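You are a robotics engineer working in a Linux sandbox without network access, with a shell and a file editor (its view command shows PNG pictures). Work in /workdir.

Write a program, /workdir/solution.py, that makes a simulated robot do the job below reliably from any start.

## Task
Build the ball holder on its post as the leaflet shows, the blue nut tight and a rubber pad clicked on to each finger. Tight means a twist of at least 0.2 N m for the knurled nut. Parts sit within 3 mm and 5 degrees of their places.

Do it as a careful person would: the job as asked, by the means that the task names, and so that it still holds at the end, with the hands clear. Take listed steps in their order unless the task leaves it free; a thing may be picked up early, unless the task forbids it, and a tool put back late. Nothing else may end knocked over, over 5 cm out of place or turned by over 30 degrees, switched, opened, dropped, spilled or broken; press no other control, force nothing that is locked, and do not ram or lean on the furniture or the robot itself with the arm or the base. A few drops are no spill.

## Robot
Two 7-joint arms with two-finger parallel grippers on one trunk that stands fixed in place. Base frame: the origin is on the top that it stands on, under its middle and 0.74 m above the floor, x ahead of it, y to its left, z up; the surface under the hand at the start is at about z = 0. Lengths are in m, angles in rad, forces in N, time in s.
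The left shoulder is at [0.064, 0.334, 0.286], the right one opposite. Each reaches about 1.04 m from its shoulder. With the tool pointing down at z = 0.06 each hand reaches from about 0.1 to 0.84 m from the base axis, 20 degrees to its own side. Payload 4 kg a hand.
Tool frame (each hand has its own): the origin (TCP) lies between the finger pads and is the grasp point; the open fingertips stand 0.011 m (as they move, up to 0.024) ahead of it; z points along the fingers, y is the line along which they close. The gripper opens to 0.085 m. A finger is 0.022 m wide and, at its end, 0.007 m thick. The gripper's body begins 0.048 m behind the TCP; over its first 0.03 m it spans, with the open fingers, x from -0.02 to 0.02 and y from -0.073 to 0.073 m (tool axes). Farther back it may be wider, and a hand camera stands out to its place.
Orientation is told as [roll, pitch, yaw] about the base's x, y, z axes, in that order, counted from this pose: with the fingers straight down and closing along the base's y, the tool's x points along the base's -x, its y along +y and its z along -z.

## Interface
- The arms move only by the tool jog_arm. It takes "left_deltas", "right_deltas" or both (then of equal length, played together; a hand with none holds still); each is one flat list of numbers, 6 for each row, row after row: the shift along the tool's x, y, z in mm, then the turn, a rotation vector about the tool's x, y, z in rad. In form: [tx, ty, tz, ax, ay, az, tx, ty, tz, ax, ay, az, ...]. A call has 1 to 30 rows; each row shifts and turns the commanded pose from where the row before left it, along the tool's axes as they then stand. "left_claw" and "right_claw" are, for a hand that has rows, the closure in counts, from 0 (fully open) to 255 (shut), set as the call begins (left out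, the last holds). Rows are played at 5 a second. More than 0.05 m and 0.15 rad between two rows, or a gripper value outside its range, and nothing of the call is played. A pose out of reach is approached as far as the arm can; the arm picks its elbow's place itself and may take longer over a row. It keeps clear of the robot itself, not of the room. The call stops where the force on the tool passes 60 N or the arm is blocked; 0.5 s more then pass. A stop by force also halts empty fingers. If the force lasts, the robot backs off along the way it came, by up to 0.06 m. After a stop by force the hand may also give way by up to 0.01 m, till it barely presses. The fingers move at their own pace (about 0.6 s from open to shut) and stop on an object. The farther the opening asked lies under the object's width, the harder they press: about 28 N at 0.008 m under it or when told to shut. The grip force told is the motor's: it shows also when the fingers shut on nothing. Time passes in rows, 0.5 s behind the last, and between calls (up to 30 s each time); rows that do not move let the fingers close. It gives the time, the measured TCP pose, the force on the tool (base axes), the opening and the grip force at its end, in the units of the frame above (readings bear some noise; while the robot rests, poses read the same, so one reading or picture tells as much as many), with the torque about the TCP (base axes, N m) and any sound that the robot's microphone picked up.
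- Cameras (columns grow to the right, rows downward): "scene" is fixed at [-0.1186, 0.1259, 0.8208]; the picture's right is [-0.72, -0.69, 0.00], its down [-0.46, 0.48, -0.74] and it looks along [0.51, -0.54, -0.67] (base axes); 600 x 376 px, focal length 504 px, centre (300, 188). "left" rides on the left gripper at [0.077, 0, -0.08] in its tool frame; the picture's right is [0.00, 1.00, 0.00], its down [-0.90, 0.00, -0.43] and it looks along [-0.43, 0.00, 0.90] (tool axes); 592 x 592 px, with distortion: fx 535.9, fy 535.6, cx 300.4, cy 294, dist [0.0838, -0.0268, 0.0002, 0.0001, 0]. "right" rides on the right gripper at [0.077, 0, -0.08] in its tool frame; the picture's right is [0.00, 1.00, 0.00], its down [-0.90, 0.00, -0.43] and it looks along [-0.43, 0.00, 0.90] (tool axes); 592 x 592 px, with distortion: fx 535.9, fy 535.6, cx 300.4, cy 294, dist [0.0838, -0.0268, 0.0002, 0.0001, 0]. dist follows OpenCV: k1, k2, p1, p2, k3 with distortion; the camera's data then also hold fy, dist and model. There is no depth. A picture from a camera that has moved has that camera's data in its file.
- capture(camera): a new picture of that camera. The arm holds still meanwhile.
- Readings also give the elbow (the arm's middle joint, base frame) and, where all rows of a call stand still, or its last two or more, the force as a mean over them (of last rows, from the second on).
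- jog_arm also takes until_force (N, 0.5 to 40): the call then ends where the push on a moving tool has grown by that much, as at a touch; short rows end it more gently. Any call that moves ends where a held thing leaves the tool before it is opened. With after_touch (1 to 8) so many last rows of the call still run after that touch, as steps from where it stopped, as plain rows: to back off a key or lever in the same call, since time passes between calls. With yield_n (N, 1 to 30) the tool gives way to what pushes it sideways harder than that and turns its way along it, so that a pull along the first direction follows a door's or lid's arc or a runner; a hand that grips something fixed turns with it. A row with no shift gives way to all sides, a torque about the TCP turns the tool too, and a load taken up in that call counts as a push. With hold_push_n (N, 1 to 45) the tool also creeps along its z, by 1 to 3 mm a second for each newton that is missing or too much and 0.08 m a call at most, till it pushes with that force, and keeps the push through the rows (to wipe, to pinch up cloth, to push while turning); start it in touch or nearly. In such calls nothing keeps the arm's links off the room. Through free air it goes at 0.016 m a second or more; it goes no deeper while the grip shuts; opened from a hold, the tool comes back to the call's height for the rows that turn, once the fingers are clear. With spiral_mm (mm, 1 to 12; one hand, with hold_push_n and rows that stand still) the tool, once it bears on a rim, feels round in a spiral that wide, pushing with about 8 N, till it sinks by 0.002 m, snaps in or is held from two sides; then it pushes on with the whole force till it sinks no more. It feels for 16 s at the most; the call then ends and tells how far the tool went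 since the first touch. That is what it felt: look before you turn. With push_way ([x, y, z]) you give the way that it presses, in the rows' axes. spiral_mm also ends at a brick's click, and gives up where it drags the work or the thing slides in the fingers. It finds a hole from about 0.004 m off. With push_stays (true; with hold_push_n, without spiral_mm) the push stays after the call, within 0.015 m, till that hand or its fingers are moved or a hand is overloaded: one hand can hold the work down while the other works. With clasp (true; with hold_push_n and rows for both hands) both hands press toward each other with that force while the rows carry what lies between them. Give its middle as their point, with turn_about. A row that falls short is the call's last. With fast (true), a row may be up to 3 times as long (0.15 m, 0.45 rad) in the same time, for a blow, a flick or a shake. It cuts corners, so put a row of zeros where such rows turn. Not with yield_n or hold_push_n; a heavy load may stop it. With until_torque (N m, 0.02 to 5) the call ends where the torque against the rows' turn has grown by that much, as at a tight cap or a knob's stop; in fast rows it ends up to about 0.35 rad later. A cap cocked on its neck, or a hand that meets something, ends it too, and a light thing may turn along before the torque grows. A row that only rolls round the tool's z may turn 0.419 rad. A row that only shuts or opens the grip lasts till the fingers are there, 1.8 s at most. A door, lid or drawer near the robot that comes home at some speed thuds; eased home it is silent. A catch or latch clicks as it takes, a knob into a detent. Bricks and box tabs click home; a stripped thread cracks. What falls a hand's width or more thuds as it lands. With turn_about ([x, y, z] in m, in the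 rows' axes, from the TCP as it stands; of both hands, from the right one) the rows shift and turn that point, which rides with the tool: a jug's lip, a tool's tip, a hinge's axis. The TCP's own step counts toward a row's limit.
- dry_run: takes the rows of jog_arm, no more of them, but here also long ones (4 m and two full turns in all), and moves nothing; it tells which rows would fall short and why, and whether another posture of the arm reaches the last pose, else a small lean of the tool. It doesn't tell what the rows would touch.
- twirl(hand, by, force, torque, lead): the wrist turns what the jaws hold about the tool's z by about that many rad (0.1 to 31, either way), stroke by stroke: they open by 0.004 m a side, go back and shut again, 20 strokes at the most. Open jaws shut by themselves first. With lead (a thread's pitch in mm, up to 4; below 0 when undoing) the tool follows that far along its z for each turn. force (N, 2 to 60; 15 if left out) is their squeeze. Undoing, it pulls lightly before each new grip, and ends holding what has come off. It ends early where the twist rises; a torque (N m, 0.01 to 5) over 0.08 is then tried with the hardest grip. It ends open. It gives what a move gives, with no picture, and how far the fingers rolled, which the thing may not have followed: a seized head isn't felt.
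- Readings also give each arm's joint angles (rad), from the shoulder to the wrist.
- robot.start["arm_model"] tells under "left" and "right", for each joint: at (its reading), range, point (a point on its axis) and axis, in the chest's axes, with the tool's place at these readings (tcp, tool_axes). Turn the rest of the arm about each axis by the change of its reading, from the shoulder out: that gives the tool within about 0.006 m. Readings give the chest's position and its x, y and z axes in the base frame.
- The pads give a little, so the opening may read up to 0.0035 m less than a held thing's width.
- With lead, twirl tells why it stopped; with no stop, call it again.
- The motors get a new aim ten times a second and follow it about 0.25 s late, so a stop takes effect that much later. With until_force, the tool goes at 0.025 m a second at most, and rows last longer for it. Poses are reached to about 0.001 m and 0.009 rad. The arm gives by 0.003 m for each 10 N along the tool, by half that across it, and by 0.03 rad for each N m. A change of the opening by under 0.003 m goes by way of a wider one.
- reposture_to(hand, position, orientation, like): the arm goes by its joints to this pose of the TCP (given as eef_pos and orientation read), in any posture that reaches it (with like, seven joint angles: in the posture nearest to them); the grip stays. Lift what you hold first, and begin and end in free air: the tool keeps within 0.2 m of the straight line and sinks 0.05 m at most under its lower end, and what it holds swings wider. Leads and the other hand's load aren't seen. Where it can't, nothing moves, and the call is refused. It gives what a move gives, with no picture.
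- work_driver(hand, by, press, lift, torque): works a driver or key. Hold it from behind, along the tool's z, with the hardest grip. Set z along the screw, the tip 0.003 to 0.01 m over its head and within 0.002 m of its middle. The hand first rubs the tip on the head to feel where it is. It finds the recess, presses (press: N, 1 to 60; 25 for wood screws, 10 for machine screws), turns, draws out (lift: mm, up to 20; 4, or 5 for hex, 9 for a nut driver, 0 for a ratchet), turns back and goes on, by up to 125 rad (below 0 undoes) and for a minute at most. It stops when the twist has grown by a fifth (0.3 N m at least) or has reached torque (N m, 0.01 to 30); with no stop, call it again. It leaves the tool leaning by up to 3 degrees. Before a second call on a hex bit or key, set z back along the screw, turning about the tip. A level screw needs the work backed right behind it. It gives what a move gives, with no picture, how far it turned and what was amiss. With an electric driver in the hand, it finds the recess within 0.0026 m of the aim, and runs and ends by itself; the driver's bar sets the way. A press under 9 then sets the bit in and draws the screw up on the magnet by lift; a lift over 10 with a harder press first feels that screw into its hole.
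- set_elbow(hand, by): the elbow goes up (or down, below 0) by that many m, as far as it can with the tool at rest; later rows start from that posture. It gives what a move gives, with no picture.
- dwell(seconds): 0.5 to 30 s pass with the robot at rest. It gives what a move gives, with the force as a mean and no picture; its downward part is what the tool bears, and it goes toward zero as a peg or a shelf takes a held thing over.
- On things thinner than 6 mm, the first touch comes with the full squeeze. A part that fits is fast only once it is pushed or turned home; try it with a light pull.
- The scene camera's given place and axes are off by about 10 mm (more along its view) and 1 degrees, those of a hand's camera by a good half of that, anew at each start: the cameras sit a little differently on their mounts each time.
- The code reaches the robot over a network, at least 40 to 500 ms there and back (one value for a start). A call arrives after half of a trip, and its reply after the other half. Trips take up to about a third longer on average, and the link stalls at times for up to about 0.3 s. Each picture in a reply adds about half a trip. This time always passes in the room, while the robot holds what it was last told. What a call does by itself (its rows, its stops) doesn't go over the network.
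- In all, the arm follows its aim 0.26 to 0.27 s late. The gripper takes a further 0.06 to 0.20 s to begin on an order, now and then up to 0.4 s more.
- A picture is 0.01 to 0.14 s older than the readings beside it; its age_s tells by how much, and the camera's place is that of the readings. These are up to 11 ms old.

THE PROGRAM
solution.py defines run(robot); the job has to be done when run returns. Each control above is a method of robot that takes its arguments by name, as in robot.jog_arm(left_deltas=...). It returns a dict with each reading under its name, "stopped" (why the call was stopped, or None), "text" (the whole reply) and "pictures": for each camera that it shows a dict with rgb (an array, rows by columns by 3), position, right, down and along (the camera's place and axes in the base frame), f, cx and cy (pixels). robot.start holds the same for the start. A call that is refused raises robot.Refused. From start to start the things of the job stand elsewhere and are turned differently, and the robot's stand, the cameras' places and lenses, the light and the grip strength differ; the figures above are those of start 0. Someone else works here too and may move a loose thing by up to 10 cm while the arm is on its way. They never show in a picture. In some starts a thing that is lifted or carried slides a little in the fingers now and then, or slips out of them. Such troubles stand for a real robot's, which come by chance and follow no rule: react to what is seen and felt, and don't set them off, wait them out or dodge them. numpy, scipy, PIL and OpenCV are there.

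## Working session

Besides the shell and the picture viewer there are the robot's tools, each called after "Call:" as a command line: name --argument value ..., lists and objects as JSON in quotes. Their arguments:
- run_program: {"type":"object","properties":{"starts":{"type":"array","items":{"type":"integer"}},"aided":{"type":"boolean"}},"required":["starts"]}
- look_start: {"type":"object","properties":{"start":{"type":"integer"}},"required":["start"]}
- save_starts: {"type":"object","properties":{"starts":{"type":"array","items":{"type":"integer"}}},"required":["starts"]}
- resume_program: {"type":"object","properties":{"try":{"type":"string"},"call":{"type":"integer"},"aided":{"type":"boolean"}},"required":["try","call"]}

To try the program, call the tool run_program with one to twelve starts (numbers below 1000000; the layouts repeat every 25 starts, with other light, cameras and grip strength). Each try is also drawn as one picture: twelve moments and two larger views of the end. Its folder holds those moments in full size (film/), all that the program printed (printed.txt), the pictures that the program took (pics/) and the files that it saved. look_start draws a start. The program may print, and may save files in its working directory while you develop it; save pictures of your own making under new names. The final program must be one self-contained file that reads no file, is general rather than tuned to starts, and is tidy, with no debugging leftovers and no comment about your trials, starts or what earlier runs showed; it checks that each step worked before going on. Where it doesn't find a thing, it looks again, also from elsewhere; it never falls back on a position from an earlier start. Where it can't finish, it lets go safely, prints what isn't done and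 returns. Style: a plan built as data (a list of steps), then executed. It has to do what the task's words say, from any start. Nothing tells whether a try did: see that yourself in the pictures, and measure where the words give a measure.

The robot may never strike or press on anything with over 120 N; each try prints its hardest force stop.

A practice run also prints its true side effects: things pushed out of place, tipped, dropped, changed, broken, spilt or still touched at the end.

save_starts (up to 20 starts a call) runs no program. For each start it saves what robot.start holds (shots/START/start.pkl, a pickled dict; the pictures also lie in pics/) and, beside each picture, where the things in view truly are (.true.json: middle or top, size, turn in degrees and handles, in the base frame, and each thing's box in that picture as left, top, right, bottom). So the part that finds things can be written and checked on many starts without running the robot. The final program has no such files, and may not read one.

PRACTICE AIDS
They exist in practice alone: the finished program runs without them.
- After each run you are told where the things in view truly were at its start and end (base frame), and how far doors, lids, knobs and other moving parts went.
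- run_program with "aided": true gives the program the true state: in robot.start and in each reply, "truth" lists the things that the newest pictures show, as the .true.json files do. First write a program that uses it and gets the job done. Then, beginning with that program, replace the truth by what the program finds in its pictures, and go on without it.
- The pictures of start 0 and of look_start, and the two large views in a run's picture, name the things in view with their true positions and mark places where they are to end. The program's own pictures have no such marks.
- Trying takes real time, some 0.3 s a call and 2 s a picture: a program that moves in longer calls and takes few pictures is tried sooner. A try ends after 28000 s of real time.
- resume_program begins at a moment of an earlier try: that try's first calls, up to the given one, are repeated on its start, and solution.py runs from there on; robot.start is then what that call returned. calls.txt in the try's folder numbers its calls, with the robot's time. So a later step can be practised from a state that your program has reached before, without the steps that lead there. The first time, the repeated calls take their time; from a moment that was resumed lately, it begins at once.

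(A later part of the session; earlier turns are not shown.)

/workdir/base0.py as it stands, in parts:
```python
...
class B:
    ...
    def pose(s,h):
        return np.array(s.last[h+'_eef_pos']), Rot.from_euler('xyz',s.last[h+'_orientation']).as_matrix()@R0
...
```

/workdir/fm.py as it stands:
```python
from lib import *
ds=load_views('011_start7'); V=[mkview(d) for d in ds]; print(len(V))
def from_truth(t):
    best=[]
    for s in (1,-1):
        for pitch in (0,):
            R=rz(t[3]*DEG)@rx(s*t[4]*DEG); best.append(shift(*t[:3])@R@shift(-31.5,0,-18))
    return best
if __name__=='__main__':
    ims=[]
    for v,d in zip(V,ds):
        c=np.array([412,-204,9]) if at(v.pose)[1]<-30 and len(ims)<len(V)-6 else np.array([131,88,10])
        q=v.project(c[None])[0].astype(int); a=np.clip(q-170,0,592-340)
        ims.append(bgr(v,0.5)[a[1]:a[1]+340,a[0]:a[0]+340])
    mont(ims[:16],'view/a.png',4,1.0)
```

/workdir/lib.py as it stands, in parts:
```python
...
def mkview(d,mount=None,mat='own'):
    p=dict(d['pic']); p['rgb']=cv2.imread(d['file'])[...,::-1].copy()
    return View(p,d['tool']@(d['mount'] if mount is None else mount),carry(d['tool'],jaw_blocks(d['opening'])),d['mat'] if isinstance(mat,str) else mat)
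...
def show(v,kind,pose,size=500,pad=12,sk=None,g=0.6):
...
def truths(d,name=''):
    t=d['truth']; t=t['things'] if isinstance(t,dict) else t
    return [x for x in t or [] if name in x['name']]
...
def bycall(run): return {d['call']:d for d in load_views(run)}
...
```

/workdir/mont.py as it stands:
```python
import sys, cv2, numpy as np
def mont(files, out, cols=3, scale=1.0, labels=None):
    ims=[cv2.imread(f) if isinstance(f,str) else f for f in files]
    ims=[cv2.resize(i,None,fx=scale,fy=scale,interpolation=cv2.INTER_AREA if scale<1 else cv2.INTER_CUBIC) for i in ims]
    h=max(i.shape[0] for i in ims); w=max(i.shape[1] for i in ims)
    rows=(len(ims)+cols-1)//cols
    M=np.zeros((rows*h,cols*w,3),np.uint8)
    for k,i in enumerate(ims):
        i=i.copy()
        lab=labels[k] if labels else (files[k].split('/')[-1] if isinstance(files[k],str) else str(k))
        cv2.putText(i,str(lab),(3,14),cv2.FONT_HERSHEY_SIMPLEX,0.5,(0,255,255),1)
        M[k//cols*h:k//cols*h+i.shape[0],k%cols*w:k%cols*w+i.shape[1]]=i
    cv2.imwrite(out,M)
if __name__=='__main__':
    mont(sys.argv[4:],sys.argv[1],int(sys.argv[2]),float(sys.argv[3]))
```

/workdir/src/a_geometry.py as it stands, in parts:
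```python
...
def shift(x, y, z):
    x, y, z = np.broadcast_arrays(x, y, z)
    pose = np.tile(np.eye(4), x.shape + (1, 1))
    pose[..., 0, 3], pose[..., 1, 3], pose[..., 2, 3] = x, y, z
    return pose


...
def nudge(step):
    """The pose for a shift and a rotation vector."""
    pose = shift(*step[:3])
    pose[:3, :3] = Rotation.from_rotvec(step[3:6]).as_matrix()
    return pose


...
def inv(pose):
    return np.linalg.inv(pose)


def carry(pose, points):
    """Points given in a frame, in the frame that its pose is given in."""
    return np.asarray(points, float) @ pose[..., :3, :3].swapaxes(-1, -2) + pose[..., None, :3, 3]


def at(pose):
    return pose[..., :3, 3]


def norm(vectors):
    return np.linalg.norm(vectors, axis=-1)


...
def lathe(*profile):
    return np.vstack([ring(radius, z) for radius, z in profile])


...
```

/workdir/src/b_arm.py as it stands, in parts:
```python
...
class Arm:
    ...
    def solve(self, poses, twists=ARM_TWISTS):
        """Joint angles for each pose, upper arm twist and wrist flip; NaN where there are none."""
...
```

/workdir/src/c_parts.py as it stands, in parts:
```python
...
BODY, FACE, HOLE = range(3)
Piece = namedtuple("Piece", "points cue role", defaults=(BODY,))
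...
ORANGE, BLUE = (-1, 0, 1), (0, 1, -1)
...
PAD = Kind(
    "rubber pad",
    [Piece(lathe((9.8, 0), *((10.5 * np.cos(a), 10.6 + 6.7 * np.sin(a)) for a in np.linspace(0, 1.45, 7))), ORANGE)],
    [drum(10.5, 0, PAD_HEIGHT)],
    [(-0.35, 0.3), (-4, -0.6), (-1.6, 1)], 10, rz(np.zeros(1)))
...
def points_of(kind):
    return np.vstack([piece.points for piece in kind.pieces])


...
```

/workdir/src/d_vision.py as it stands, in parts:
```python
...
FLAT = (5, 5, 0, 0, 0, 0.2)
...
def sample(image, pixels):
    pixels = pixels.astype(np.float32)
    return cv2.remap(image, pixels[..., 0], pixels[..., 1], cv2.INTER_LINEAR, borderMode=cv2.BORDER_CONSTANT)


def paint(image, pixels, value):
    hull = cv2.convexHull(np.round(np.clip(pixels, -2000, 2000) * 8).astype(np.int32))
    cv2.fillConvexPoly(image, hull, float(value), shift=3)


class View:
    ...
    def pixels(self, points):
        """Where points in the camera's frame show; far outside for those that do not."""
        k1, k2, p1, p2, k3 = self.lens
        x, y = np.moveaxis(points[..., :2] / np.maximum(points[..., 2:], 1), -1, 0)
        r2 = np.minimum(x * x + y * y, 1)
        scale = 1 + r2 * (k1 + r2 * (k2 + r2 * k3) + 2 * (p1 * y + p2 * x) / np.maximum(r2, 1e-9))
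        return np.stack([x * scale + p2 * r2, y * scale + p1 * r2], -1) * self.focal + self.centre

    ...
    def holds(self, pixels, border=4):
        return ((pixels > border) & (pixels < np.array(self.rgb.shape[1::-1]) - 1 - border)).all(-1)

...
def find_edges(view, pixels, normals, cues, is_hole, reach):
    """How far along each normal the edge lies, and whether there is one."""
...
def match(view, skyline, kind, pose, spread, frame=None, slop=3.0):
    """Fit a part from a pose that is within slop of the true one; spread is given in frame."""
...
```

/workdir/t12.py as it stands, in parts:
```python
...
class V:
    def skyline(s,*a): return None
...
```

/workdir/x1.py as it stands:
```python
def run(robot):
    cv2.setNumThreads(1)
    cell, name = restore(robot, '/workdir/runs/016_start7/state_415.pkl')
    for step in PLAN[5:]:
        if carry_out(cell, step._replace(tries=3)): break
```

```bash
cd /workdir; cat dev.py lib.py build.py x1.py ed.py; ls; ls runs; ls runs/017*; ls view
```

```text
# ---- dev only
import os, time, pickle, traceback
np.set_printoptions(precision=2, suppress=True, linewidth=200)
DEV = dict(calls=0, clock=0, views=[], last=None, t0=time.time())
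def _fmt(a):
    if isinstance(a, (float, np.floating)): return '%.2f' % a
    if isinstance(a, (tuple, list)): return '(' + ', '.join(map(_fmt, a)) + ')'
    return str(a)
def log(*a):
    with open('log.txt', 'a') as f: f.write('[%d %.0f] ' % (DEV['calls'], DEV['clock']) + ' '.join(map(_fmt, a)) + '\n')
def record(hand, view):
    r = DEV['last']; p = {k: v for k, v in r['pictures'][hand.side].items() if k != 'rgb'}
    with open('views.pkl', 'ab') as f:
        pickle.dump(dict(call=DEV['calls'], side=hand.side, pic=p, tool=hand.tool, mount=hand.mount, opening=hand.opening, mat=hand.mat,
                         truth=r.get('truth'), hold=hand.hold if hand.load else None, load=hand.load.kind.name if hand.load else None,
                         things=[(t.kind.name, t.pose, t.is_fitted) for t in hand.cell.things]), f)
def err(thing):
    t = DEV.get('truth') or []; t = t['things'] if isinstance(t, dict) else t
    pose = thing.pose; name = thing.kind.name
    c = carry(pose, [[31.85, 0, 17.5] if thing.kind is FINGER else [0, 0, points_of(thing.kind)[:, 2].max() / 2]])[0]
    t = [x for x in t if name in x['name'] and 'centre' in x]
    if not t: return 'E-'
    T = min(t, key=lambda x: norm(np.array(x['centre']) * 1000 - c))
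    return 'E%s' % np.round(np.r_[c - np.array(T['centre']) * 1000, wrapped(yaw_of(pose) - T['yaw'] * DEG) / DEG if thing.kind in (FINGER, HUB) else 0, tilt_of(pose) / DEG - T['tilt']], 1)
def snapshot(cell, name):
    for_hand = lambda h: dict(mount=h.mount, rest=h.rest, mat=h.mat, load=h.load and cell.things.index(h.load), hold=h.hold, held_width=h.held_width, grips=getattr(h, 'grips', None) and tuple(h.grips))
    state = dict(things=[dict(t.__dict__, kind=t.kind.name) for t in cell.things], hands=[for_hand(h) for h in cell.hands],
                 active=cell.hands.index(cell.active), workers=[cell.hands.index(h) for h in cell.workers], calls=DEV['calls'], name=name,
                 readings={k: v for k, v in cell.readings.items() if k != 'pictures'})
    pickle.dump(state, open('state_%d.pkl' % DEV['calls'], 'wb')); log('== snapshot', name)
def restore(robot, path):
    state = pickle.load(open(path, 'rb')); own = robot.start
    robot.start = pickle.load(open('/workdir/shots/0/start.pkl', 'rb')); cell = Cell(robot)
    cell.readings = own if 'left_eef_pos' in own else state['readings']
    for d in state['things']:
        t = Thing(None, None); t.__dict__.update(d); t.kind = KINDS.get(d['kind'], LEAFLET); cell.things.append(t)
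    for h, d in zip(cell.hands, state['hands']):
        h.__dict__.update(d); h.load = None if d['load'] is None else cell.things[d['load']]
        if d.get('grips'): h.grips = Grips(*d['grips'])
    cell.active = cell.hands[state['active']]; cell.workers = [cell.hands[i] for i in state['workers']]; DEV['calls'] = state['calls']
    return cell, state['name']
class Proxy:
    def __init__(s, r): s._r = r; s.start = r.start; s.Refused = r.Refused
    def __getattr__(s, name):
        f = getattr(s._r, name)
        def call(**k):
            DEV['calls'] += 1
            try: r = f(**k)
            except s.Refused as e:
                q = DEV['last'] and DEV['last'].get(k.get('hand', 'left') + '_joint angles')
                log('REFUSED', name, k.get('hand'), np.array(k.get('like', 0)), 'from', q, e); DEV['calls'] -= 1; raise
            DEV['last'] = r; DEV['truth'] = r.get('truth') or DEV.get('truth'); DEV['clock'] = r.get('clock', DEV['clock'])
            with open('trace.txt', 'a') as o:
                h = k.get('hand') or k.get('camera') or ('left' if 'left_deltas' in k else 'right')
                kk = {a: (np.reshape(b, (-1, 6)).sum(0).round(2).tolist() + [len(b) // 6] if a.endswith('deltas') else np.round(b, 3).tolist() if isinstance(b, list) else b) for a, b in k.items() if a not in ('like', 'hand')}
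                o.write('[%d %.1f] %s %s' % (DEV['calls'], DEV['clock'], name, kk))
                if h + '_eef_pos' in r:
                    o.write(' -> %s w%.1f F%s M%s' % (np.array(r[h + '_eef_pos']) * 1000, r[h + '_width'] * 1000, r.get(h + '_mean force', r[h + '_wrist_force']), r[h + '_moment']))
                    if 'like' in k: o.write(' dq%.2f' % np.abs(np.array(k['like']) - r[h + '_joint angles']).max())
                    o.write(' ' + ' | '.join(l for l in r['text'].split('\n') if l and not l.startswith(('left_', 'right_', 'chest', 'clock', 'truth')))[:400])
                o.write('\n')
            return r
        return call
_run = run
def run(robot):
    c0 = time.process_time()
    try: _run(Proxy(robot))
    except Exception:
        log(traceback.format_exc()); print(traceback.format_exc()[-600:])
    print('t', DEV['clock'], 'cpu %.0f' % (time.process_time() - c0), 'calls', DEV['calls'])
import glob,pickle,json,time,sys,os
def log(*a): pass
def err(*a): pass
def snapshot(*a): pass
for _f in sorted(glob.glob('/workdir/src/[a-y]_*.py')): exec(compile(open(_f).read(),_f,'exec'))
from mont import mont
np.set_printoptions(precision=2,suppress=True,linewidth=170)
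def bgr(v,g=0.7): return (255*(v.rgb[...,::-1]/255.)**g).astype(np.uint8)
def over(v,items,s=1,crop=None,im=None):
    im=bgr(v) if im is None else im; Q=[]
    for kind,pose in items:
        sa=inv(v.pose)@pose; p,n,_=outline(v,kind,sa); Q.append(v.pixels(carry(sa,p)))
    Q=np.vstack(Q) if Q else np.zeros((0,2)); o=np.zeros(2,int)
    if crop is not None and len(Q):
        o=np.clip(Q.min(0)-crop,0,560).astype(int); e=np.clip(Q.max(0)+crop,30,600).astype(int); im=im[o[1]:e[1],o[0]:e[0]]
        if s>20: s=s/max(im.shape[:2])
    im=cv2.resize(im,None,fx=s,fy=s,interpolation=cv2.INTER_CUBIC)
    for q in Q:
        x,y=np.round((q-o+0.5)*s-0.5).astype(int)
        if 0<=x<im.shape[1] and 0<=y<im.shape[0]: im[y:y+1+(s>2),x:x+1+(s>2)]=(0,0,255)
    return im
def toolpose(r,h):
    T=shift(*(1000*np.array(r[h+'_eef_pos']))); T[:3,:3]=Rotation.from_euler('xyz',r[h+'_orientation']).as_matrix(); return T@DOWN
def load_views(run):
    out=[]
    with open(f'/workdir/runs/{run}/views.pkl','rb') as f:
        while True:
            try: out.append(pickle.load(f))
            except EOFError: break
    for side in('left','right'):
        fs=sorted((f for f in glob.glob(f'/workdir/runs/{run}/pics/*_{side}.png') if not os.path.basename(f).startswith('000_')),key=lambda f:int(os.path.basename(f).split('_')[0]))
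        ds=[d for d in out if d['side']==side]
        for d,f in zip(ds,fs[-len(ds):] if len(fs)>len(ds) else fs): d['file']=f
    return out
def mkview(d,mount=None,mat='own'):
    p=dict(d['pic']); p['rgb']=cv2.imread(d['file'])[...,::-1].copy()
    return View(p,d['tool']@(d['mount'] if mount is None else mount),carry(d['tool'],jaw_blocks(d['opening'])),d['mat'] if isinstance(mat,str) else mat)
def resid(v,kind,pose,sk=None,reach=2.5):
    sa=inv(v.pose)@pose; p,n,k=outline(v,kind,sa); q=v.pixels(carry(sa,p))
    sk=v.skyline() if sk is None else sk
    sh=v.holds(q,6)&(sample(sk,q[None])[0]<carry(pose,p)[:,2]+1.5); p,n,k,q=p[sh],n[sh],k[sh],q[sh]
    if not len(p): return p,q,n,k,np.zeros(0),np.zeros(0,bool)
    o,f=find_edges(v,q,n,np.array([kind.pieces[i].cue for i in k]),np.array([kind.pieces[i].role==HOLE for i in k]),reach)
    return p,q,n,k,o,f
def show(v,kind,pose,size=500,pad=12,sk=None,g=0.6):
    p,q,n,k,o,f=resid(v,kind,pose,sk)
    Q=v.project(carry(pose,points_of(kind))); a=np.clip(Q.min(0)-pad,0,560).astype(int); e=np.clip(Q.max(0)+pad,30,592).astype(int)
    im=bgr(v,g)[a[1]:e[1],a[0]:e[0]]; s=size/max(im.shape[:2]); im=cv2.resize(im,None,fx=s,fy=s,interpolation=cv2.INTER_CUBIC)
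    P=lambda x: tuple(int(round(c)) for c in (x-a+0.5)*s-0.5)
    for qi,ni,oi,fi in zip(q,n,o,f):
        if fi: cv2.line(im,P(qi),P(qi+ni*oi*4),(0,255,0) if abs(oi)<1.2 else (0,0,255),1)
        else: cv2.circle(im,P(qi),1,(255,0,255),-1)
    return im
def ov(d,s=1,g=0.55,extra=()):
    v=mkview(d); items=list(extra)
    items+=[(KINDS[n],p) for n,p,f in d['things'] if n in KINDS and n!='post' and v.holds(v.project(Thing(KINDS[n],p).middle[None]),-60).all()]
    return over(v,items,s,im=bgr(v,g))
def truths(d,name=''):
    t=d['truth']; t=t['things'] if isinstance(t,dict) else t
    return [x for x in t or [] if name in x['name']]
def ferr(d,pose):
    c=carry(pose,[[31.85,0,17.5]])[0]; T=min(truths(d,'holder finger'),key=lambda t:norm(np.array(t['centre'])*1000-c))
    return np.r_[c-np.array(T['centre'])*1000,wrapped(yaw_of(pose)-T['yaw']*DEG)/DEG,tilt_of(pose)/DEG-T['tilt']]
def heldview(d,size=480):
    v=mkview(d); k=KINDS[d['load']]
    return over(v,[(k,d['tool']@d['hold'])],size/592,im=bgr(v,0.55))
def bycall(run): return {d['call']:d for d in load_views(run)}
def load_state(path):
    g=globals(); src=open('/workdir/dev.py').read()
    exec('DEV={}\ndef restore'+src.split('def restore')[1].split('class Proxy')[0],g)
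    return g['restore'](type('R',(),dict(start={},Refused=Exception))(),path)[0]
def set_things(cell,d): cell.things=[Thing(KINDS.get(k,LEAFLET),p,f) for k,p,f in d['things']]
"""build.py dev [extra.py] | final"""
import glob,sys,re
s=''.join(open(f).read() for f in sorted(glob.glob('/workdir/src/*.py')))
if sys.argv[1]=='dev':
    for f in sys.argv[2:]: s+='\n\n'+open(f).read()
    s+=open('/workdir/dev.py').read()
else:
    s=''.join(l for l in s.splitlines(True) if not(l.strip().startswith('log(') or l.rstrip().endswith('# dev')))
compile(s,'solution.py','exec'); open('/workdir/solution.py','w').write(s); print(len(s.splitlines()),'lines')
def run(robot):
    cv2.setNumThreads(1)
    cell, name = restore(robot, '/workdir/runs/016_start7/state_415.pkl')
    for step in PLAN[5:]:
        if carry_out(cell, step._replace(tries=3)): break
def sub(f,a,b,n=1):
    f='/workdir/'+f
    s=open(f).read(); assert s.count(a)==n,(f,a,s.count(a)); open(f,'w').write(s.replace(a,b))
def cut(f,a,b,new):
    f='/workdir/'+f
    s=open(f).read(); i=s.index(a); j=s.index(b,i) if b else len(s); open(f,'w').write(s[:i]+new+s[j:])
FM.pkl
FS.pkl
M8.pkl
P1.pkl
P2.pkl
P3.pkl
base0.py
build.py
cal1.py
cal2.py
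cal3.py
cal4.py
col.py
det.py
dev.py
ed.py
fake.py
fm.py
fm2.py
he0.pkl
kin_t.py
lib.py
mont.py
off.py
pics
runs
shots
solution.py
src
start0
t1.py
t10.py
t11.py
t12.py
t13.py
t14.py
t15.py
t2.py
t3.py
t4.py
t5.py
t6.py
t7.py
t8.py
t9.py
view
world0.pkl
world20.pkl
world21.pkl
world5.pkl
world7.pkl
world8.pkl
x1.py
x2.py
x_touch.py
zoom.py
002_start1
004_start1
005_start1
006_start1
006_start15
006_start18
006_start2
006_start4
006_start5
007_start0
007_start16
007_start2
007_start20
007_start21
007_start3
007_start5
007_start7
008_start0
008_start20
008_start21
008_start5
008_start7
008_start8
009_start7
010_start7
011_start7
012_start7
013_start7
014_start7
015_start7
016_start7
017_start7
calls.txt
film
film.png
log.txt
pics
printed.txt
solution.py
state_476.pkl
state_505.pkl
state_527.pkl
state_535.pkl
state_551.pkl
state_579.pkl
state_607.pkl
state_630.pkl
state_652.pkl
trace.txt
views.pkl
a.png
```

```bash
cd /workdir; cat runs/017_start7/log.txt | cut -c1-230 | tail -n 75; cat runs/017_start7/printed.txt | tail -5
```

```text
[516 889] grasp knurled nut 28.10 [0.3 0.1 0.2]
[519 891] hold knurled nut 0.67 0.90 0.79 [ 0.36 -0.16 -0.78 -0.08 -1.77 -0.3 ] E[-0.4  0.8 -0.4  0.   0.2] E[-0.6  1.1  0.3  0.   1.9]
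[523 896] hold knurled nut 0.97 0.97 0.80 [ 0.09  0.02 -0.1  -0.02  0.11 -0.13] E[-0.5  0.6  0.6  0.  -1.8] E[-0.5  0.7  0.7  0.  -1.8]
[523 896] carry 1 0.82 [ 0.94  0.65 -0.33  1.49  0.21  1.07  2.61]
[527 900] nut near E[-1.1  0.   0.9  0.  -1.7]
[527 900] == snapshot nut near
[528 904] nut on True -2.53
[530 963] twirl None [ 264.92 -129.66   85.27] E[-0.   0.3  3.8  0.   0.5]
[532 1036] twirl None [ 264.86 -129.85   83.26] E[-0.1  0.2  5.8  0.   0.2]
[534 1110] twirl the twist at the wrist rose to the torque asked for [ 265.04 -129.4    82.26] E[0.2 0.2 6.7 0.  3.5]
[535 1113] == snapshot screw the nut on
[539 1121] take rubber pad left [246.16  47.8    6.87] 207.09 [ 1.59 -1.02 -0.01 -0.   -0.   -0.01] 2.83 8 E[ 1.1 -1.2  1.5  0.   0.3]
[544 1130] grasp rubber pad 20.80 [-1.1 -0.8 -0.3]
[547 1132] hold rubber pad 0.80 0.92 0.69 [ 1.15 -0.15  0.05  0.04  5.29 -0.29] E[ 0.   0.1  2.7  0.  -0.5] E[ 0.9 -0.6  2.7  0.   4.6]
[551 1136] hold rubber pad 0.93 0.94 0.69 [ 0.04  0.01 -0.17  0.01  4.18 -0.26] E[ 2.1 -0.6  2.1  0.  -3.2] E[ 2.1 -0.7  2.4  0.   0.4]
[551 1136] carry 70 2.03 [ 1.04  0.47  0.02  1.73 -0.08  0.99 -0.45]
[551 1136] peg 0.81 1.00 [-0.43 -0.38  0.28 -0.17 -2.06 -1.8 ] E[ 0.5 -0.1  0.3 -0.8  0.3]
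[551 1136] == snapshot pad near
[555 1142] probe [0. 0. 0.] True -0.16 [ 1.1 -0.9  1.2]
[559 1149] probe [1. 0. 0.] False -5.16 [ 0.3 -1.8  0.5]
[560 1151] seat False 1.39 [-1.1  1.7  8.3] [ 0.01 -0.02 -0.02]
[563 1155] pad E[ 1.3 -1.1 -0.3  0.   0. ]
[567 1162] take rubber pad left [ 447.83 -110.95    6.53] 206.70 [ 0.27 -2.04  0.   -0.    0.    0.03] 2.12 7 E[0.8 0.1 1.2 0.  0.1]
[572 1171] grasp rubber pad 20.80 [-0.8  0.4  0.1]
[575 1173] hold rubber pad 0.80 0.95 0.68 [ 0.84 -0.09 -0.81 -0.01  5.22  0.15] E[ 1.1 -0.8  1.8  0.  -0.6] E[ 1.9 -1.1  2.6  0.   4.5]
[579 1177] hold rubber pad 0.94 0.93 0.69 [ 0.14 -0.03 -0.2  -0.01 -0.28  0.11] E[ 1.5 -1.5  1.7  0.  -4.4] E[ 1.7 -1.6  1.9  0.  -4.3]
[579 1177] carry 0 1.79 [ 0.96  0.65  0.01  1.42 -0.05  1.17 -0.15]
[579 1177] peg 0.78 1.00 [-0.63 -0.07  0.62 -0.32 -1.79 -1.8 ] E[-0.4  0.   0.5 -0.8  0.3]
[579 1177] == snapshot pad near
[583 1183] probe [0. 0. 0.] True 0.50 [ 1.5 -1.1  0.3]
[587 1189] probe [1. 0. 0.] False -4.81 [ 0.7 -0.5 -0.5]
[588 1191] seat False 1.24 [ 0.4 -0.6  5.5] [-0.04  0.01 -0.02]
[591 1195] pad E[ 0.3 -0.6  0.8  0.   0. ]
[595 1203] take rubber pad left [ 215.14 -316.7     5.  ] 207.16 [ 0.18 -0.57  0.    0.    0.    0.02] 3.05 7 E[ 0.1 -0.7 -0.4  0.   0. ]
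[600 1211] grasp rubber pad 21.00 [-0.3  0.8  0.3]
[603 1214] hold rubber pad 0.46 0.91 0.70 [ 1.19 -0.11 -2.09  0.01  2.03 -0.4 ] E[-0.4  0.4 -1.   0.  -0.8] E[ 0.1 -0.7  1.1  0.   1. ]
[607 1218] hold rubber pad 0.88 0.90 0.69 [ 0.73 -0.07 -1.07 -0.02 -2.72 -0.55] E[ 0.5 -1.6  1.   0.  -1.8] E[ 0.8 -2.4  2.   0.   0.6]
[607 1218] carry 3 2.09 [ 1.21  0.77  0.01  1.16 -0.    1.24  0.11]
[607 1218] peg 0.17 0.56 [ 0.45  0.06 -0.19 -0.07  1.73  1.3 ] E[ 46.9 -28.4  -2.7  62.3   1.7]
[607 1218] == snapshot pad near
[611 1225] probe [0. 0. 0.] False -4.48 [-1.2  0.4 -0.6]
[612 1227] seat False -1.33 [ 0.1 -0.3  0.2] [ 0.01 -0.02  0.03]
[615 1231] pad E[ -68.4 -121.4   -2.3    0.     0. ]
[619 1246] take rubber pad right [ 446.46 -271.98    6.37] 213.74 [-0.6  -0.19  0.    0.   -0.    0.05] 3.20 1 E[-0.6 -1.   1.   0.   0.3]
[624 1253] grasp rubber pad 20.40 [-1.  -0.5 -0.4]
[627 1255] hold rubber pad 0.57 0.93 0.65 [-0.31  0.19 -1.15 -0.02  5.24  0.02] E[-0.6 -0.7  1.5  0.   0.2] E[-0.6 -0.3  2.7  0.   5.3]
[630 1258] hold rubber pad 0.94 0.93 0.64 [ 0.39 -0.03 -0.59  0.03  3.05 -0.29] E[-0.3 -0.7  1.8  0.  -4.7] E[-0.3 -1.   2.3  0.  -1.7]
[630 1258] carry 27 2.18 [ 0.45  0.19  0.    2.18 -0.1   0.72 -2.2 ]
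[630 1258] peg 0.13 1.00 [ 0.51  0.09 -0.22  0.19  0.27 -5.48] E[ -0.7 -55.1  -0.9 -64.5   0.3]
[630 1258] == snapshot pad near
[634 1266] probe [0. 0. 0.] False -3.74 [-0.4  0.7 -0.2]
[635 1268] seat False -2.79 [-0.4  0.4 -0.9] [ 0.   -0.01  0.01]
[638 1271] pad E[ -2.7 -84.7  -0.8   0.    0. ]
[641 1278] take rubber pad right [346.03 214.49   5.  ] 213.68 [ 0.52 -0.32 -0.    0.    0.    0.04] 4.90 7 E[ 0.  -0.5 -0.4  0.   0. ]
[646 1288] grasp rubber pad 20.60 [-0.5 -0.1  0.2]
[649 1290] hold rubber pad 0.29 0.88 0.68 [-0.17  0.22 -2.05 -0.04  0.66 -0.04] E[ 0.4 -1.5 -0.9  0.   0.2] E[ 0.1 -1.5  1.2  0.   0.8]
[652 1295] hold rubber pad 0.87 0.87 0.68 [ 0.55 -0.03 -0.73  0.03  4.45 -0.33] E[ 0.4 -1.1  1.6  0.  -0.8] E[ 0.6 -1.3  2.3  0.   3.5]
[652 1295] carry 8 3.55 [ 0.98  0.14 -0.06  2.24 -0.01  0.75 -1.83]
[652 1295] peg 0.81 1.00 [ 0.15 -0.32  0.77  0.06 -0.74 -1.02] E[ 0.3 -0.2  0.7 -0.1  0.7]
[652 1295] == snapshot pad near
[656 1301] probe [0. 0. 0.] True -2.48 [ 0.  -0.9  0.2]
[657 1304] seat False -0.13 [0.3 0.4 4.5] [ 0.02 -0.01  0.01]
[660 1308] pad E[ 0.5 -0.8  0.3  0.  -1. ]
[664 1318] take rubber pad right [  57.01 -218.24    5.  ] 209.31 [-0.11  0.2   0.    0.    0.   -0.11] 11.06 41 E[ 0.  -0.2 -0.4  0.   0. ]
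[669 1329] grasp rubber pad 20.90 [0.4 0.4 0. ]
[672 1331] hold rubber pad 0.33 0.81 0.70 [-1.2   0.07 -0.96  0.02 -1.07  0.72] E[-0.3  0.2 -1.   0.  -0.8] E[-0.4 -0.4  0.3  0.   0.2]
[676 1337] hold rubber pad 0.80 0.88 0.67 [ 0.93  0.05 -1.1   0.05  1.85 -0.42] E[-0.  -0.2  0.9  0.  -1.9] E[ 1.3 -0.5  1.5  0.  -0.1]
[676 1337] carry 14 6.60 [-0.16  0.58 -0.01  2.25 -0.06  0.81 -0.04]
[677 1339] SETBACK click a pad on to each finger Setback("the hand met something: stopped in row 2 (right hand): the force on the tool changed by as much as was asked; the commanded pose now lies on the row's line, as far along as
[681 1343] hold rubber pad 0.90 0.89 0.65 [ 0.64  0.07 -0.9   0.1   1.38 -0.71] E[ 1.1 -1.   0.7  0.  -1.4] E[ 2.1 -1.2  1.3  0.   0.1]
[681 1343] carry 6 -1.85 [-0.16  0.6  -0.01  2.24 -0.07  0.83 -0.04]
[682 1345] SETBACK click a pad on to each finger Setback("the hand met something: stopped in row 2 (right hand): the force on the tool changed by as much as was asked; the commanded pose now lies on the row's line, as far along as
[686 1349] hold rubber pad 0.89 0.89 0.62 [ 0.47  0.05 -0.49  0.07  0.88 -0.49] E[ 1.9 -1.2  0.8  0.  -0.6] E[ 2.5 -1.3  1.1  0.   0.3]
[686 1349] carry 134 -0.39 [-0.16  0.6  -0.    2.23 -0.07  0.85 -0.05]
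[687 1351] SETBACK click a pad on to each finger Setback("the hand met something: stopped in row 2 (right hand): the force on the tool changed by as much as was asked; the commanded pose now lies on the row's line, as far along as
t 1351.2 cpu 43 calls 687
```

```bash
cd /workdir; grep -n "twirl\|snap" runs/017_start7/trace.txt | cut -c1-520; sed -n '/^\[59[0-9] /p;/^\[60[0-9] /p;/^\[61[0-9] /p' runs/017_start7/trace.txt | cut -c1-260; cat fm2.py
```

```text
114:[529 963.4] twirl {'by': 20, 'torque': 0.35, 'lead': 1.25} -> [ 265.4 -130.6  111.4] w42.3 F[-0.01, 0.1, 0.09] M[0.03, 0.01, 0.01] fingers rolled: 13.265 | strokes: 5
116:[531 1035.9] twirl {'by': 20, 'torque': 0.35, 'lead': 1.25} -> [ 265.1 -130.7  109.4] w41.1 F[0.05, 0.07, -0.09] M[-0.01, -0.03, -0.01] fingers rolled: 15.708 | strokes: 6
118:[533 1110.5] twirl {'by': 20, 'torque': 0.35, 'lead': 1.25} -> [ 265.2 -130.   108.4] w40.6 F[0.25, 0.14, -0.15] M[-0.01, -0.01, 0.02] fingers rolled: 10.978 | strokes: 7 | stopped: the twist at the wrist rose to the torque asked for
173:[588 1191.0] jog_arm {'left_deltas': [0.52, -0.0, 6.22, -0.0, 0.0, -0.0, 7], 'until_force': 25} -> [336.8 -92.4 132.8] w20.8 F[0.4, -0.6, 5.5] M[-0.04, 0.01, -0.02] left joints allow a turn about the tool's z of: [4.014, -3.665] | heard: snap
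[590 1194.8] jog_arm {'left_deltas': [0.0, -0.0, -40.0, -0.0, 0.0, -0.0, 8], 'until_force': 5.0} -> [338.9 -94.3 169.8] w34.1 F[0.0, -0.7, 0.6] M[0.04, -0.02, -0.01] left joints allow a turn about the tool's z of: [4.014, -3.665]
[591 1194.8] capture {'camera': 'left'}
[592 1198.3] reposture_to {'position': [0.318, -0.156, 0.195], 'orientation': [-0.011, -0.072, 2.189]} -> [ 317.9 -155.7  195. ] w34.1 F[-1.3, 0.7, 0.2] M[-0.01, -0.01, 0.01] dq0.02 
[593 1201.0] reposture_to {'position': [0.215, -0.316, 0.106], 'orientation': [-0.0, -0.0, 1.808]} -> [ 215.5 -315.8  106.4] w34.1 F[0.3, -0.3, -0.4] M[-0.02, 0.01, 0.01] dq0.01 
[594 1202.8] jog_arm {'left_deltas': [0.0, 0.0, 0.0, 0.0, 0.0, 0.0, 1], 'left_claw': 0} -> [ 215.4 -315.8  106.4] w85.2 F[-0.15, -0.13, 0.17] M[0.01, -0.03, 0.0] left joints allow a turn about the tool's z of: [3.491, -3.316]
[595 1202.8] capture {'camera': 'left'}
[596 1204.8] jog_arm {'left_deltas': [0.81, 0.54, 30.0, -0.0, -0.0, -0.03, 3], 'left_claw': 156} -> [ 215.  -316.3   76.4] w33.5 F[-0.7, 0.0, -0.5] M[-0.03, -0.01, 0.02] left joints allow a turn about the tool's z of: [3.491, -3.316]
[597 1208.4] jog_arm {'left_deltas': [0.43, -0.13, 50.01, 0.0, -0.0, 0.0, 4], 'until_force': 5.0} -> [ 215.6 -317.9   26.3] w33.5 F[0.3, -1.3, -0.5] M[0.01, -0.04, 0.0] left joints allow a turn about the tool's z of: [3.491, -3.316]
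[598 1209.4] jog_arm {'left_deltas': [-1.27, 0.14, -0.09, 0.0, -0.0, 0.0, 2], 'until_force': 5.0} -> [ 214.5 -316.9   27. ] w33.5 F[0.4, 0.1, -0.3] M[-0.01, 0.01, 0.0] left joints allow a turn about the tool's z of: [1.396, -3.316]
[599 1210.4] jog_arm {'left_deltas': [-0.02, -0.67, 0.6, 0.0, -0.0, 0.0, 2], 'until_force': 5.0} -> [ 214.9 -316.4   26.2] w33.5 F[0.0, -0.5, -0.3] M[0.05, 0.0, 0.02] left joints allow a turn about the tool's z of: [1.396, -3.316]
[600 1211.4] jog_arm {'left_deltas': [0.0, 0.0, 0.0, 0.0, 0.0, 0.0, 1], 'left_claw': 255} -> [ 214.9 -316.4   26. ] w21.0 F[-0.19, -0.23, 0.05] M[-0.03, -0.03, 0.0] left joints allow a turn about the tool's z of: [1.396, -3.316]
[601 1212.4] jog_arm {'left_deltas': [0.37, -0.22, -8.39, -0.01, -0.0, 0.0, 2]} -> [ 215.2 -316.    34.5] w21.0 F[-0.7, -0.7, 0.3] M[0.02, 0.01, -0.01] left joints allow a turn about the tool's z of: [3.491, -3.316]
[602 1213.6] jog_arm {'left_deltas': [0.66, 0.32, -34.89, 0.0, -0.0, 0.0, 3]} -> [ 214.7 -316.6   69.8] w21.0 F[-0.8, 0.6, -0.6] M[0.0, 0.01, 0.01] left joints allow a turn about the tool's z of: [3.491, -3.316]
[603 1213.6] capture {'camera': 'left'}
[604 1215.8] reposture_to {'position': [0.265, -0.21, 0.204], 'orientation': [0.0, -0.036, 1.825]} -> [ 265.  -209.7  204.9] w21.0 F[-0.3, -0.9, 0.1] M[0.01, 0.01, 0.0] dq0.01 
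[605 1216.8] reposture_to {'position': [0.265, -0.21, 0.164], 'orientation': [0.0, -0.036, 1.825]} -> [ 264.3 -210.   164.5] w21.0 F[0.7, 0.5, -0.1] M[0.01, 0.02, -0.02] dq0.01 
[606 1217.7] jog_arm {'left_deltas': [0.0, 0.0, 0.0, 0.0, 0.0, 0.0, 1]} -> [ 264.3 -210.   164.7] w21.0 F[-0.24, -0.34, -0.22] M[-0.03, 0.0, 0.0] left joints allow a turn about the tool's z of: [3.491, -3.665]
[607 1217.7] capture {'camera': 'left'}
[608 1219.7] jog_arm {'left_deltas': [1.26, -1.48, 26.79, 0.0, 0.05, 0.01, 3], 'until_force': 5.0} -> [ 266.3 -210.6  138.1] w21.0 F[0.7, 0.0, 0.0] M[0.01, -0.01, 0.0] left joints allow a turn about the tool's z of: [3.491, -3.665]
[609 1220.7] jog_arm {'left_deltas': [-0.4, 0.35, 0.21, 0.0, 0.0, 0.0, 2], 'until_force': 5.0} -> [ 266.2 -210.4  137. ] w21.0 F[-0.5, -0.6, 0.4] M[-0.02, 0.0, 0.01] left joints allow a turn about the tool's z of: [3.491, -3.665]
[610 1221.7] jog_arm {'left_deltas': [-0.17, 0.3, -0.88, -0.0, 0.01, -0.01, 2], 'until_force': 5.0} -> [ 265.8 -210.   138.4] w21.0 F[-0.7, 1.2, 0.1] M[-0.01, -0.02, 0.02] left joints allow a turn about the tool's z of: [3.491, -3.665]
[611 1225.1] jog_arm {'left_deltas': [-0.08, -0.01, 6.5, 0.0, 0.0, 0.0, 14], 'until_force': 2.5} -> [ 265.4 -210.   130.9] w21.0 F[-1.2, 0.4, -0.6] M[-0.01, 0.01, -0.02] left joints allow a turn about the tool's z of: [3.491, -3.665]
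[612 1227.2] jog_arm {'left_deltas': [-0.08, -0.01, 6.57, 0.0, 0.0, 0.0, 7], 'until_force': 25} -> [ 265.9 -209.9  125. ] w21.0 F[0.1, -0.3, 0.2] M[0.01, -0.02, 0.03] left joints allow a turn about the tool's z of: [3.491, -3.665]
[613 1228.2] jog_arm {'left_deltas': [0.0, 0.0, 0.0, 0.0, 0.0, 0.0, 1], 'left_claw': 153} -> [ 265.9 -209.9  125. ] w34.8 F[-0.12, -0.29, -0.14] M[0.0, -0.01, 0.01] left joints allow a turn about the tool's z of: [3.491, -3.665] | heard: thud
[614 1230.6] jog_arm {'left_deltas': [0.0, 0.0, -40.0, 0.0, 0.0, 0.0, 8], 'until_force': 5.0} -> [ 266.2 -210.2  164.7] w34.8 F[0.3, -0.4, -0.2] M[0.02, -0.01, -0.02] left joints allow a turn about the tool's z of: [3.491, -3.665]
[615 1230.6] capture {'camera': 'left'}
[616 1240.9] reposture_to {'position': [0.36, 0.33, 0.4], 'orientation': [-0.0, -0.0, 0.785]} -> [360.3 330.1 400.3] w34.8 F[-0.3, -0.7, -0.5] M[0.01, -0.03, -0.03] dq0.13 
[617 1244.4] reposture_to {'position': [0.446, -0.272, 0.108], 'orientation': [-0.003, -0.004, 0.952]} -> [ 446.  -271.6  107.9] w58.5 F[-0.1, -0.2, -0.2] M[0.01, -0.01, -0.01] dq0.02 
[618 1245.6] jog_arm {'right_deltas': [0.0, 0.0, 0.0, 0.0, 0.0, 0.0, 1], 'right_claw': 0} -> [ 446.  -271.8  107.9] w85.3 F[0.02, 0.22, -0.04] M[0.01, -0.06, -0.01] right joints allow a turn about the tool's z of: [1.92, -6.283]
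[619 1245.6] capture {'camera': 'right'}
from fm import *
S=np.array([0,6,12,18,23,28,32,36,40,44,48,52,56.])
P0=dict(ta=4.5,tb=5.,tl=18.,cx=.3,cy=1.,cz=1.5,top=6.,hl=14.5,hw=4.7,hz=0.,ht=6.,kx=59.5,kr0=4.7,kz0=27.,kr=8.2,kz1=32.,kz2=45.,gr=3.7,gz=54.,gc=1.2,gcz=1.2,se=56.7,so=3.9,sy=1.,bias=0.)
for i,s in enumerate(S): P0['r%d'%i]=float(np.interp(s,range(0,60,6),[r for r,_ in SPINDLE_PROFILE]))
def model(P):
    globals().update(P); SP=shift(12,0,so)@ry(se*DEG); pr=[(P['r%d'%i],s) for i,s in enumerate(S)]
    pcs=[np.vstack([block(-ta,ta,-tb,tb,-tl+cz,top),rect(-ta+cx,ta-cx,-tb+cy,tb-cy,-tl)]),block(0,hl,-hw,hw,hz,ht),
      lathe((kr0,kz0),(kr,kz1),(kr,kz2-.5),(kr-.5,kz2))+[kx,0,0],lathe((gr,kz2),(gr,gz-gcz),(gr-gc,gz))+[kx,0,0]]
    pcs+=[carry(SP,lathe(*pr[a:b])*[1,sy,1]) for a,b in((0,3),(2,4),(3,5),(4,13))]
    return FINGER._replace(pieces=[Piece(p,DARK) for p in pcs])
def outline_idx(view,kind,sa):
    # like outline, with vertex indices
    bodies=np.zeros(view.rgb.shape[:2],np.uint8); out=[]; o=0
    for pc in kind.pieces:
        px=view.pixels(carry(sa,pc.points)); paint(bodies,px,1)
        od=cv2.convexHull(px.astype(np.float32),returnPoints=False).ravel(); od=np.r_[od,od[0]]
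        sd=np.diff(px[od],axis=0); run=np.r_[0,np.cumsum(norm(sd)+1e-9)]; st=np.arange(1,run[-1],2.); j=np.searchsorted(run,st)-1; w=(st-run[j])/(run[j+1]-run[j])
        out.append(np.c_[od[j]+o,od[j+1]+o,w,np.c_[sd[j,1],-sd[j,0]]/norm(sd[j])[:,None],px[od[j]]+w[:,None]*sd[j]]); o+=len(px)
    out=np.vstack(out); return out[sample(bodies,(out[:,5:7]+2.5*out[:,3:5])[None])[0]==0]
def bundle(sights,poses,P,free,reaches,mount=True):
    # sights: (view,pose index,skyline)
    keys=list(free); n=len(poses); x=np.zeros(len(keys)+6*n+6+6*len(sights))
    pri=np.r_[np.full(len(keys),1/3.),np.zeros(6*n),np.array([1/.2]*3+[1/.001]*3)*(3 if mount else 1e3),np.tile([1/.15]*3+[1/.0006]*3,len(sights))*3]
    sc=np.r_[np.ones(len(keys)),np.tile([1,1,1,.02,.02,.02],n+1+len(sights))]
    def un(x):
        Q=dict(P); Q.update({k:P[k]+x[i] for i,k in enumerate(keys)}); r=x[len(keys):].reshape(-1,6)
        return Q,[p@shift(30,0,18)@nudge(r[i])@shift(-30,0,-18) for i,p in enumerate(poses)],[inv(v.pose@nudge(r[n]+r[n+1+i])) for i,(v,_,_) in enumerate(sights)]
    for reach in reaches:
        Q,ps,cams=un(x); K=model(Q); obs=[]
        for (v,i,sk),c in zip(sights,cams):
            o=outline_idx(v,K,c@ps[i]); o=o[v.holds(o[:,5:7],6)&(sample(sk,o[None,:,5:7])[0]<900)]
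            d,f=find_edges(v,o[:,5:7],o[:,3:5],np.tile(DARK,(len(o),1)),np.zeros(len(o),bool),reach)
            o[:,5:7]+=d[:,None]*o[:,3:5]; obs.append(o[f])
        def res(x):
            Q,ps,cams=un(x); X=points_of(model(Q)); r=[]
            for (v,i,_),c,o in zip(sights,cams,obs):
                p=X[o[:,0].astype(int)]*(1-o[:,2:3])+X[o[:,1].astype(int)]*o[:,2:3]
                r.append(((v.pixels(carry(c@ps[i],p))-o[:,5:7])*o[:,3:5]).sum(1)+Q['bias'])
            return np.concatenate(r)
        r=res(x); J=np.array([(res(x+np.eye(len(x))[k]*sc[k]*.01)-r)/(sc[k]*.01) for k in range(len(x))]).T; dx=np.zeros(len(x))
        for soft in np.linspace(1,.2,7)*reach:
            W=1/(1+((r+J@dx)/soft)**2); H=(J.T*W)@J+np.diag(pri**2+1e-6); dx=-np.linalg.solve(H,(J.T*W)@r+pri**2*x)
        x=x+dx
    r=res(x); Q,ps,cams=un(x); o=np.cumsum([0]+[len(b) for b in obs])
    print('med',np.array([np.median(abs(r[a:b])) for a,b in zip(o,o[1:])]),'mount',x[len(keys)+6*n:][:6]*[1,1,1,1e3,1e3,1e3])
    return Q,ps,cams
def init(v,t):
    g=[p@rz(a) for p in from_truth(t) for a in(-.1,.1)]
    return best_match(v,v.skyline(),FINGER,g,(5,5,1,.15,.15,.15)).pose
if __name__=='__main__':
    poses=[init(V[0],(412,-204,9,-104,90)),init(V[15],(131,88,10,-106,101))]
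    sights=[(v,int(i>=15),v.skyline()) for i,v in enumerate(V)]
    _,poses,_=bundle(sights,poses,P0,[],(8,6,4))
    Q,poses,cams=bundle(sights,poses,P0,[k for k in P0 if k not in('top','r0','r12')],(5,4,3,2.5,2.5))
    print({k:round(float(v),2) for k,v in Q.items()})
    for p in poses: print(carry(p,[[31.5,0,18]]),tilt_of(p)/DEG,p[2],(p@BELLY)[2,3],carry(p,points_of(model(Q)))[:,2].min())
    pickle.dump((Q,poses),open('FM.pkl','wb')); ims=[]
    for i in (3,5,6,8,10,11):
        V[i].pose=inv(cams[i]); ims.append(show(V[i],model(Q),poses[0],640,g=0.5))
    mont(ims,'view/a.png',3,0.8)
```

```bash
cd /workdir; cat > rf.py <<'E'
from lib import *
def oidx(view,kind,sa):
    bodies=np.zeros(view.rgb.shape[:2],np.uint8); out=[]; o=0
    for n,pc in enumerate(kind.pieces):
        px=view.pixels(carry(sa,pc.points))
        if pc.role==BODY: paint(bodies,px,1)
        if pc.cue:
            od=cv2.convexHull(px.astype(np.float32),returnPoints=False).ravel(); od=np.r_[od,od[0]]
            sd=np.diff(px[od],axis=0); run=np.r_[0,np.cumsum(norm(sd)+1e-9)]; st=np.arange(1,run[-1],2.); j=np.searchsorted(run,st)-1; w=(st-run[j])/(run[j+1]-run[j])
            out.append(np.c_[od[j]+o,od[j+1]+o,w,np.c_[sd[j,1],-sd[j,0]]/norm(sd[j])[:,None],px[od[j]]+w[:,None]*sd[j],np.full(len(j),n)])
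        o+=len(px)
    out=np.vstack(out); role=np.array([p.role for p in kind.pieces])[out[:,7].astype(int)]
    return out[(role!=BODY)|(sample(bodies,(out[:,5:7]+2.5*out[:,3:5])[None])[0]==0)]
def bundle(sights,model,P,free,npose,reaches,pose_sd,shape_sd=2.):
    # sights: (view, sky, i, f(step6)->pose world, extra_sd6)
    keys=list(free); K=len(keys); x=np.zeros(K+6*npose+6*len(sights))
    sd=np.r_[np.full(K,shape_sd),np.tile(pose_sd,npose),np.concatenate([s[4] for s in sights])]+1e-6
    def un(x):
        Q=dict(P); Q.update({k:P[k]+x[i] for i,k in enumerate(keys)}); r=x[K:].reshape(-1,6)
        return Q,[inv(s[0].pose)@s[3](r[s[2]])@nudge(r[npose+j]) for j,s in enumerate(sights)]
    for reach in reaches:
        Q,sas=un(x); M=model(Q); obs=[]
        for s,sa in zip(sights,sas):
            v=s[0]; o=oidx(v,M,sa); o=o[v.holds(o[:,5:7],6)&(sample(s[1],o[None,:,5:7])[0]<900)]; own=[M.pieces[int(n)] for n in o[:,7]]
            d,f=find_edges(v,o[:,5:7],o[:,3:5],np.array([p.cue for p in own]),np.array([p.role==HOLE for p in own]),reach)
            o[:,5:7]+=d[:,None]*o[:,3:5]; obs.append(o[f])
        def res(x):
            Q,sas=un(x); X=points_of(model(Q)); r=[]
            for s,sa,o in zip(sights,sas,obs):
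                p=X[o[:,0].astype(int)]*(1-o[:,2:3])+X[o[:,1].astype(int)]*o[:,2:3]
                r.append(((s[0].pixels(carry(sa,p))-o[:,5:7])*o[:,3:5]).sum(1)+Q.get('bias',0))
            return np.concatenate(r)
        act=np.flatnonzero(sd>1e-5); r=res(x); J=np.array([(res(x+np.eye(len(x))[k]*sd[k]*.01)-r)/.01 for k in act]).T; u=x[act]/sd[act]; du=np.zeros(len(act))
        for soft in np.linspace(1,.2,7)*reach:
            W=.3/(1+((r+J@du)/soft)**2); du=-np.linalg.solve((J.T*W)@J+np.eye(len(act)),(J.T*W)@r+u)
        x[act]+=du*sd[act]
    r=res(x); Q,sas=un(x); o=np.cumsum([0]+[len(b) for b in obs])
    print('med',np.array([np.median(abs(r[a:b])) for a,b in zip(o,o[1:])]))
    return Q,[s[0].pose@sa for s,sa in zip(sights,sas)],x[K:].reshape(-1,6)
def tr_pose(run,call):
    import re
    for l in open(f'/workdir/runs/{run}/trace.txt'):
        if l.startswith(f'[{call} '): return np.array(re.search(r'-> \[(.*?)\]',l).group(1).split(),float)
E
cat > t20.py <<'E'
from rf import *
D=bycall('017_start7')
for c in (539,):
    print(truths(D[c],'pad')[:1],truths(D[c],'nut')[:1],truths(D[c],'disc')[:1])
ZS=[0,1,4,8,11,13,15,16.5,17.5]
P0=dict(zip(['r%d'%i for i in range(9)],[9.8,10.2,10.4,10.5,10.5,9.9,8.4,6,3]),bias=0.)
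def model(P): return PAD._replace(pieces=[Piece(lathe(*[(P['r%d'%i],z) for i,z in enumerate(ZS)]),ORANGE)])
S=[]
for i,(a,g,h) in enumerate([(539,544,547),(567,572,575),(595,600,603),(619,624,627),(641,646,649),(664,669,672)]):
    v=mkview(D[a]); t=min(truths(D[a],'pad'),key=lambda t:norm(np.array(t['centre'])*1000-at(D[a]['tool'])))
    p=shift(*(np.array(t['centre'][:2])*1000),0); p=match(v,v.skyline(),PAD,p,FLAT).pose
    S.append((v,v.skyline(),i,lambda s,p=p:p@nudge(s),np.array([.15,.15,.1,0,0,0])))
    w=mkview(D[h]); T=D[h]['tool']; G=T.copy(); G[:3,3]=tr_pose('017_start7',g); hold=inv(G)@p
    print(i,np.array(t['centre'])*1000,at(p),at(hold))
    hold[1,3]=0
    S.append((w,w.skyline(),i,lambda s,q=T@hold:q@nudge(s),np.array([.3,.3,.2,0.01,0.01,0])))
Q,ps,x=bundle(S,model,P0,[k for k in P0 if k!='bias'],6,(8,6,4,3,2.5,2.5),[1,1,0,0,0,0],1.)
print({k:round(v,2) for k,v in Q.items()}); print(x*[1,1,1,57,57,57])
mont([show(S[i][0],model(Q),ps[i],420,g=0.6) for i in (0,1,3,5,7,11)],'view/a.png',3,1)
E
rm -f view/*.png; python t20.py
```

```text
[{'name': 'rubber pad', 'centre': [0.447, -0.111, 0.009], 'size': [0.021, 0.021, 0.017], 'yaw': 62.0, 'tilt': 0, 'foot_top_z': [0.0, 0.017]}] [{'name': 'knurled nut', 'centre': [0.265, -0.13, 0.083], 'size': [0.027, 0.027, 0.015], 'yaw': 80.0, 'tilt': 0, 'foot_top_z': [0.076, 0.091]}] [{'name': 'clamp disc', 'centre': [0.265, -0.129, 0.072], 'size': [0.044, 0.044, 0.008], 'yaw': -154.0, 'tilt': 0, 'foot_top_z': [0.068, 0.076]}]
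0 [245.  49.   9.] [245.62  48.33   0.  ] [-0.24  1.02 29.19]
1 [ 447. -111.    9.] [ 447.29 -110.67    0.  ] [-0.25 -0.34 27.7 ]
2 [ 215. -316.    9.] [ 215.14 -316.7     0.  ] [ 0.35 -0.23 26.  ]
3 [ 447. -271.    9.] [ 446.77 -271.46   -0.  ] [-1.04 -0.33 27.4 ]
4 [346. 215.   9.] [346.03 214.49   0.  ] [-0.7   0.92 26.3 ]
5 [  57. -218.    9.] [  57.   -218.22    0.  ] [11.06 -0.57 25.83]
med [0.12 0.15 0.12 0.14 0.1  0.13 0.12 0.19 0.12 0.1  0.32 0.55]
{'r0': np.float64(9.7), 'r1': np.float64(10.36), 'r2': np.float64(10.4), 'r3': np.float64(10.42), 'r4': np.float64(10.36), 'r5': np.float64(9.96), 'r6': np.float64(8.95), 'r7': np.float64(6.32), 'r8': np.float64(3.0), 'bias': 0.0}
[[-0.08  0.12  0.    0.    0.    0.  ]
 [-0.11  0.08  0.    0.    0.    0.  ]
 [ 0.    0.15  0.    0.    0.    0.  ]
 [ 0.09  0.2   0.    0.    0.    0.  ]
 [-0.2   0.19  0.    0.    0.    0.  ]
 [ 0.03 -0.02  0.    0.    0.    0.  ]
 [-0.03  0.    0.    0.    0.    0.  ]
 [ 0.1   0.01  0.03 -0.02 -0.06  0.  ]
 [-0.04 -0.    0.01  0.    0.    0.  ]
 [ 0.13  0.02 -0.03 -0.06  0.06  0.  ]
 [-0.03  0.02  0.    0.    0.    0.  ]
 [ 0.1  -0.07 -0.01 -0.    0.05  0.  ]
 [ 0.01 -0.06 -0.01  0.    0.    0.  ]
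 [-0.04  0.24  0.03 -0.11 -0.03  0.  ]
 [ 0.06 -0.02 -0.01  0.    0.    0.  ]
 [-0.28  0.11  0.1  -0.06 -0.14  0.  ]
 [ 0.02  0.09 -0.05  0.    0.    0.  ]
 [-0.08 -0.36  0.27  0.43 -0.15  0.  ]]
```

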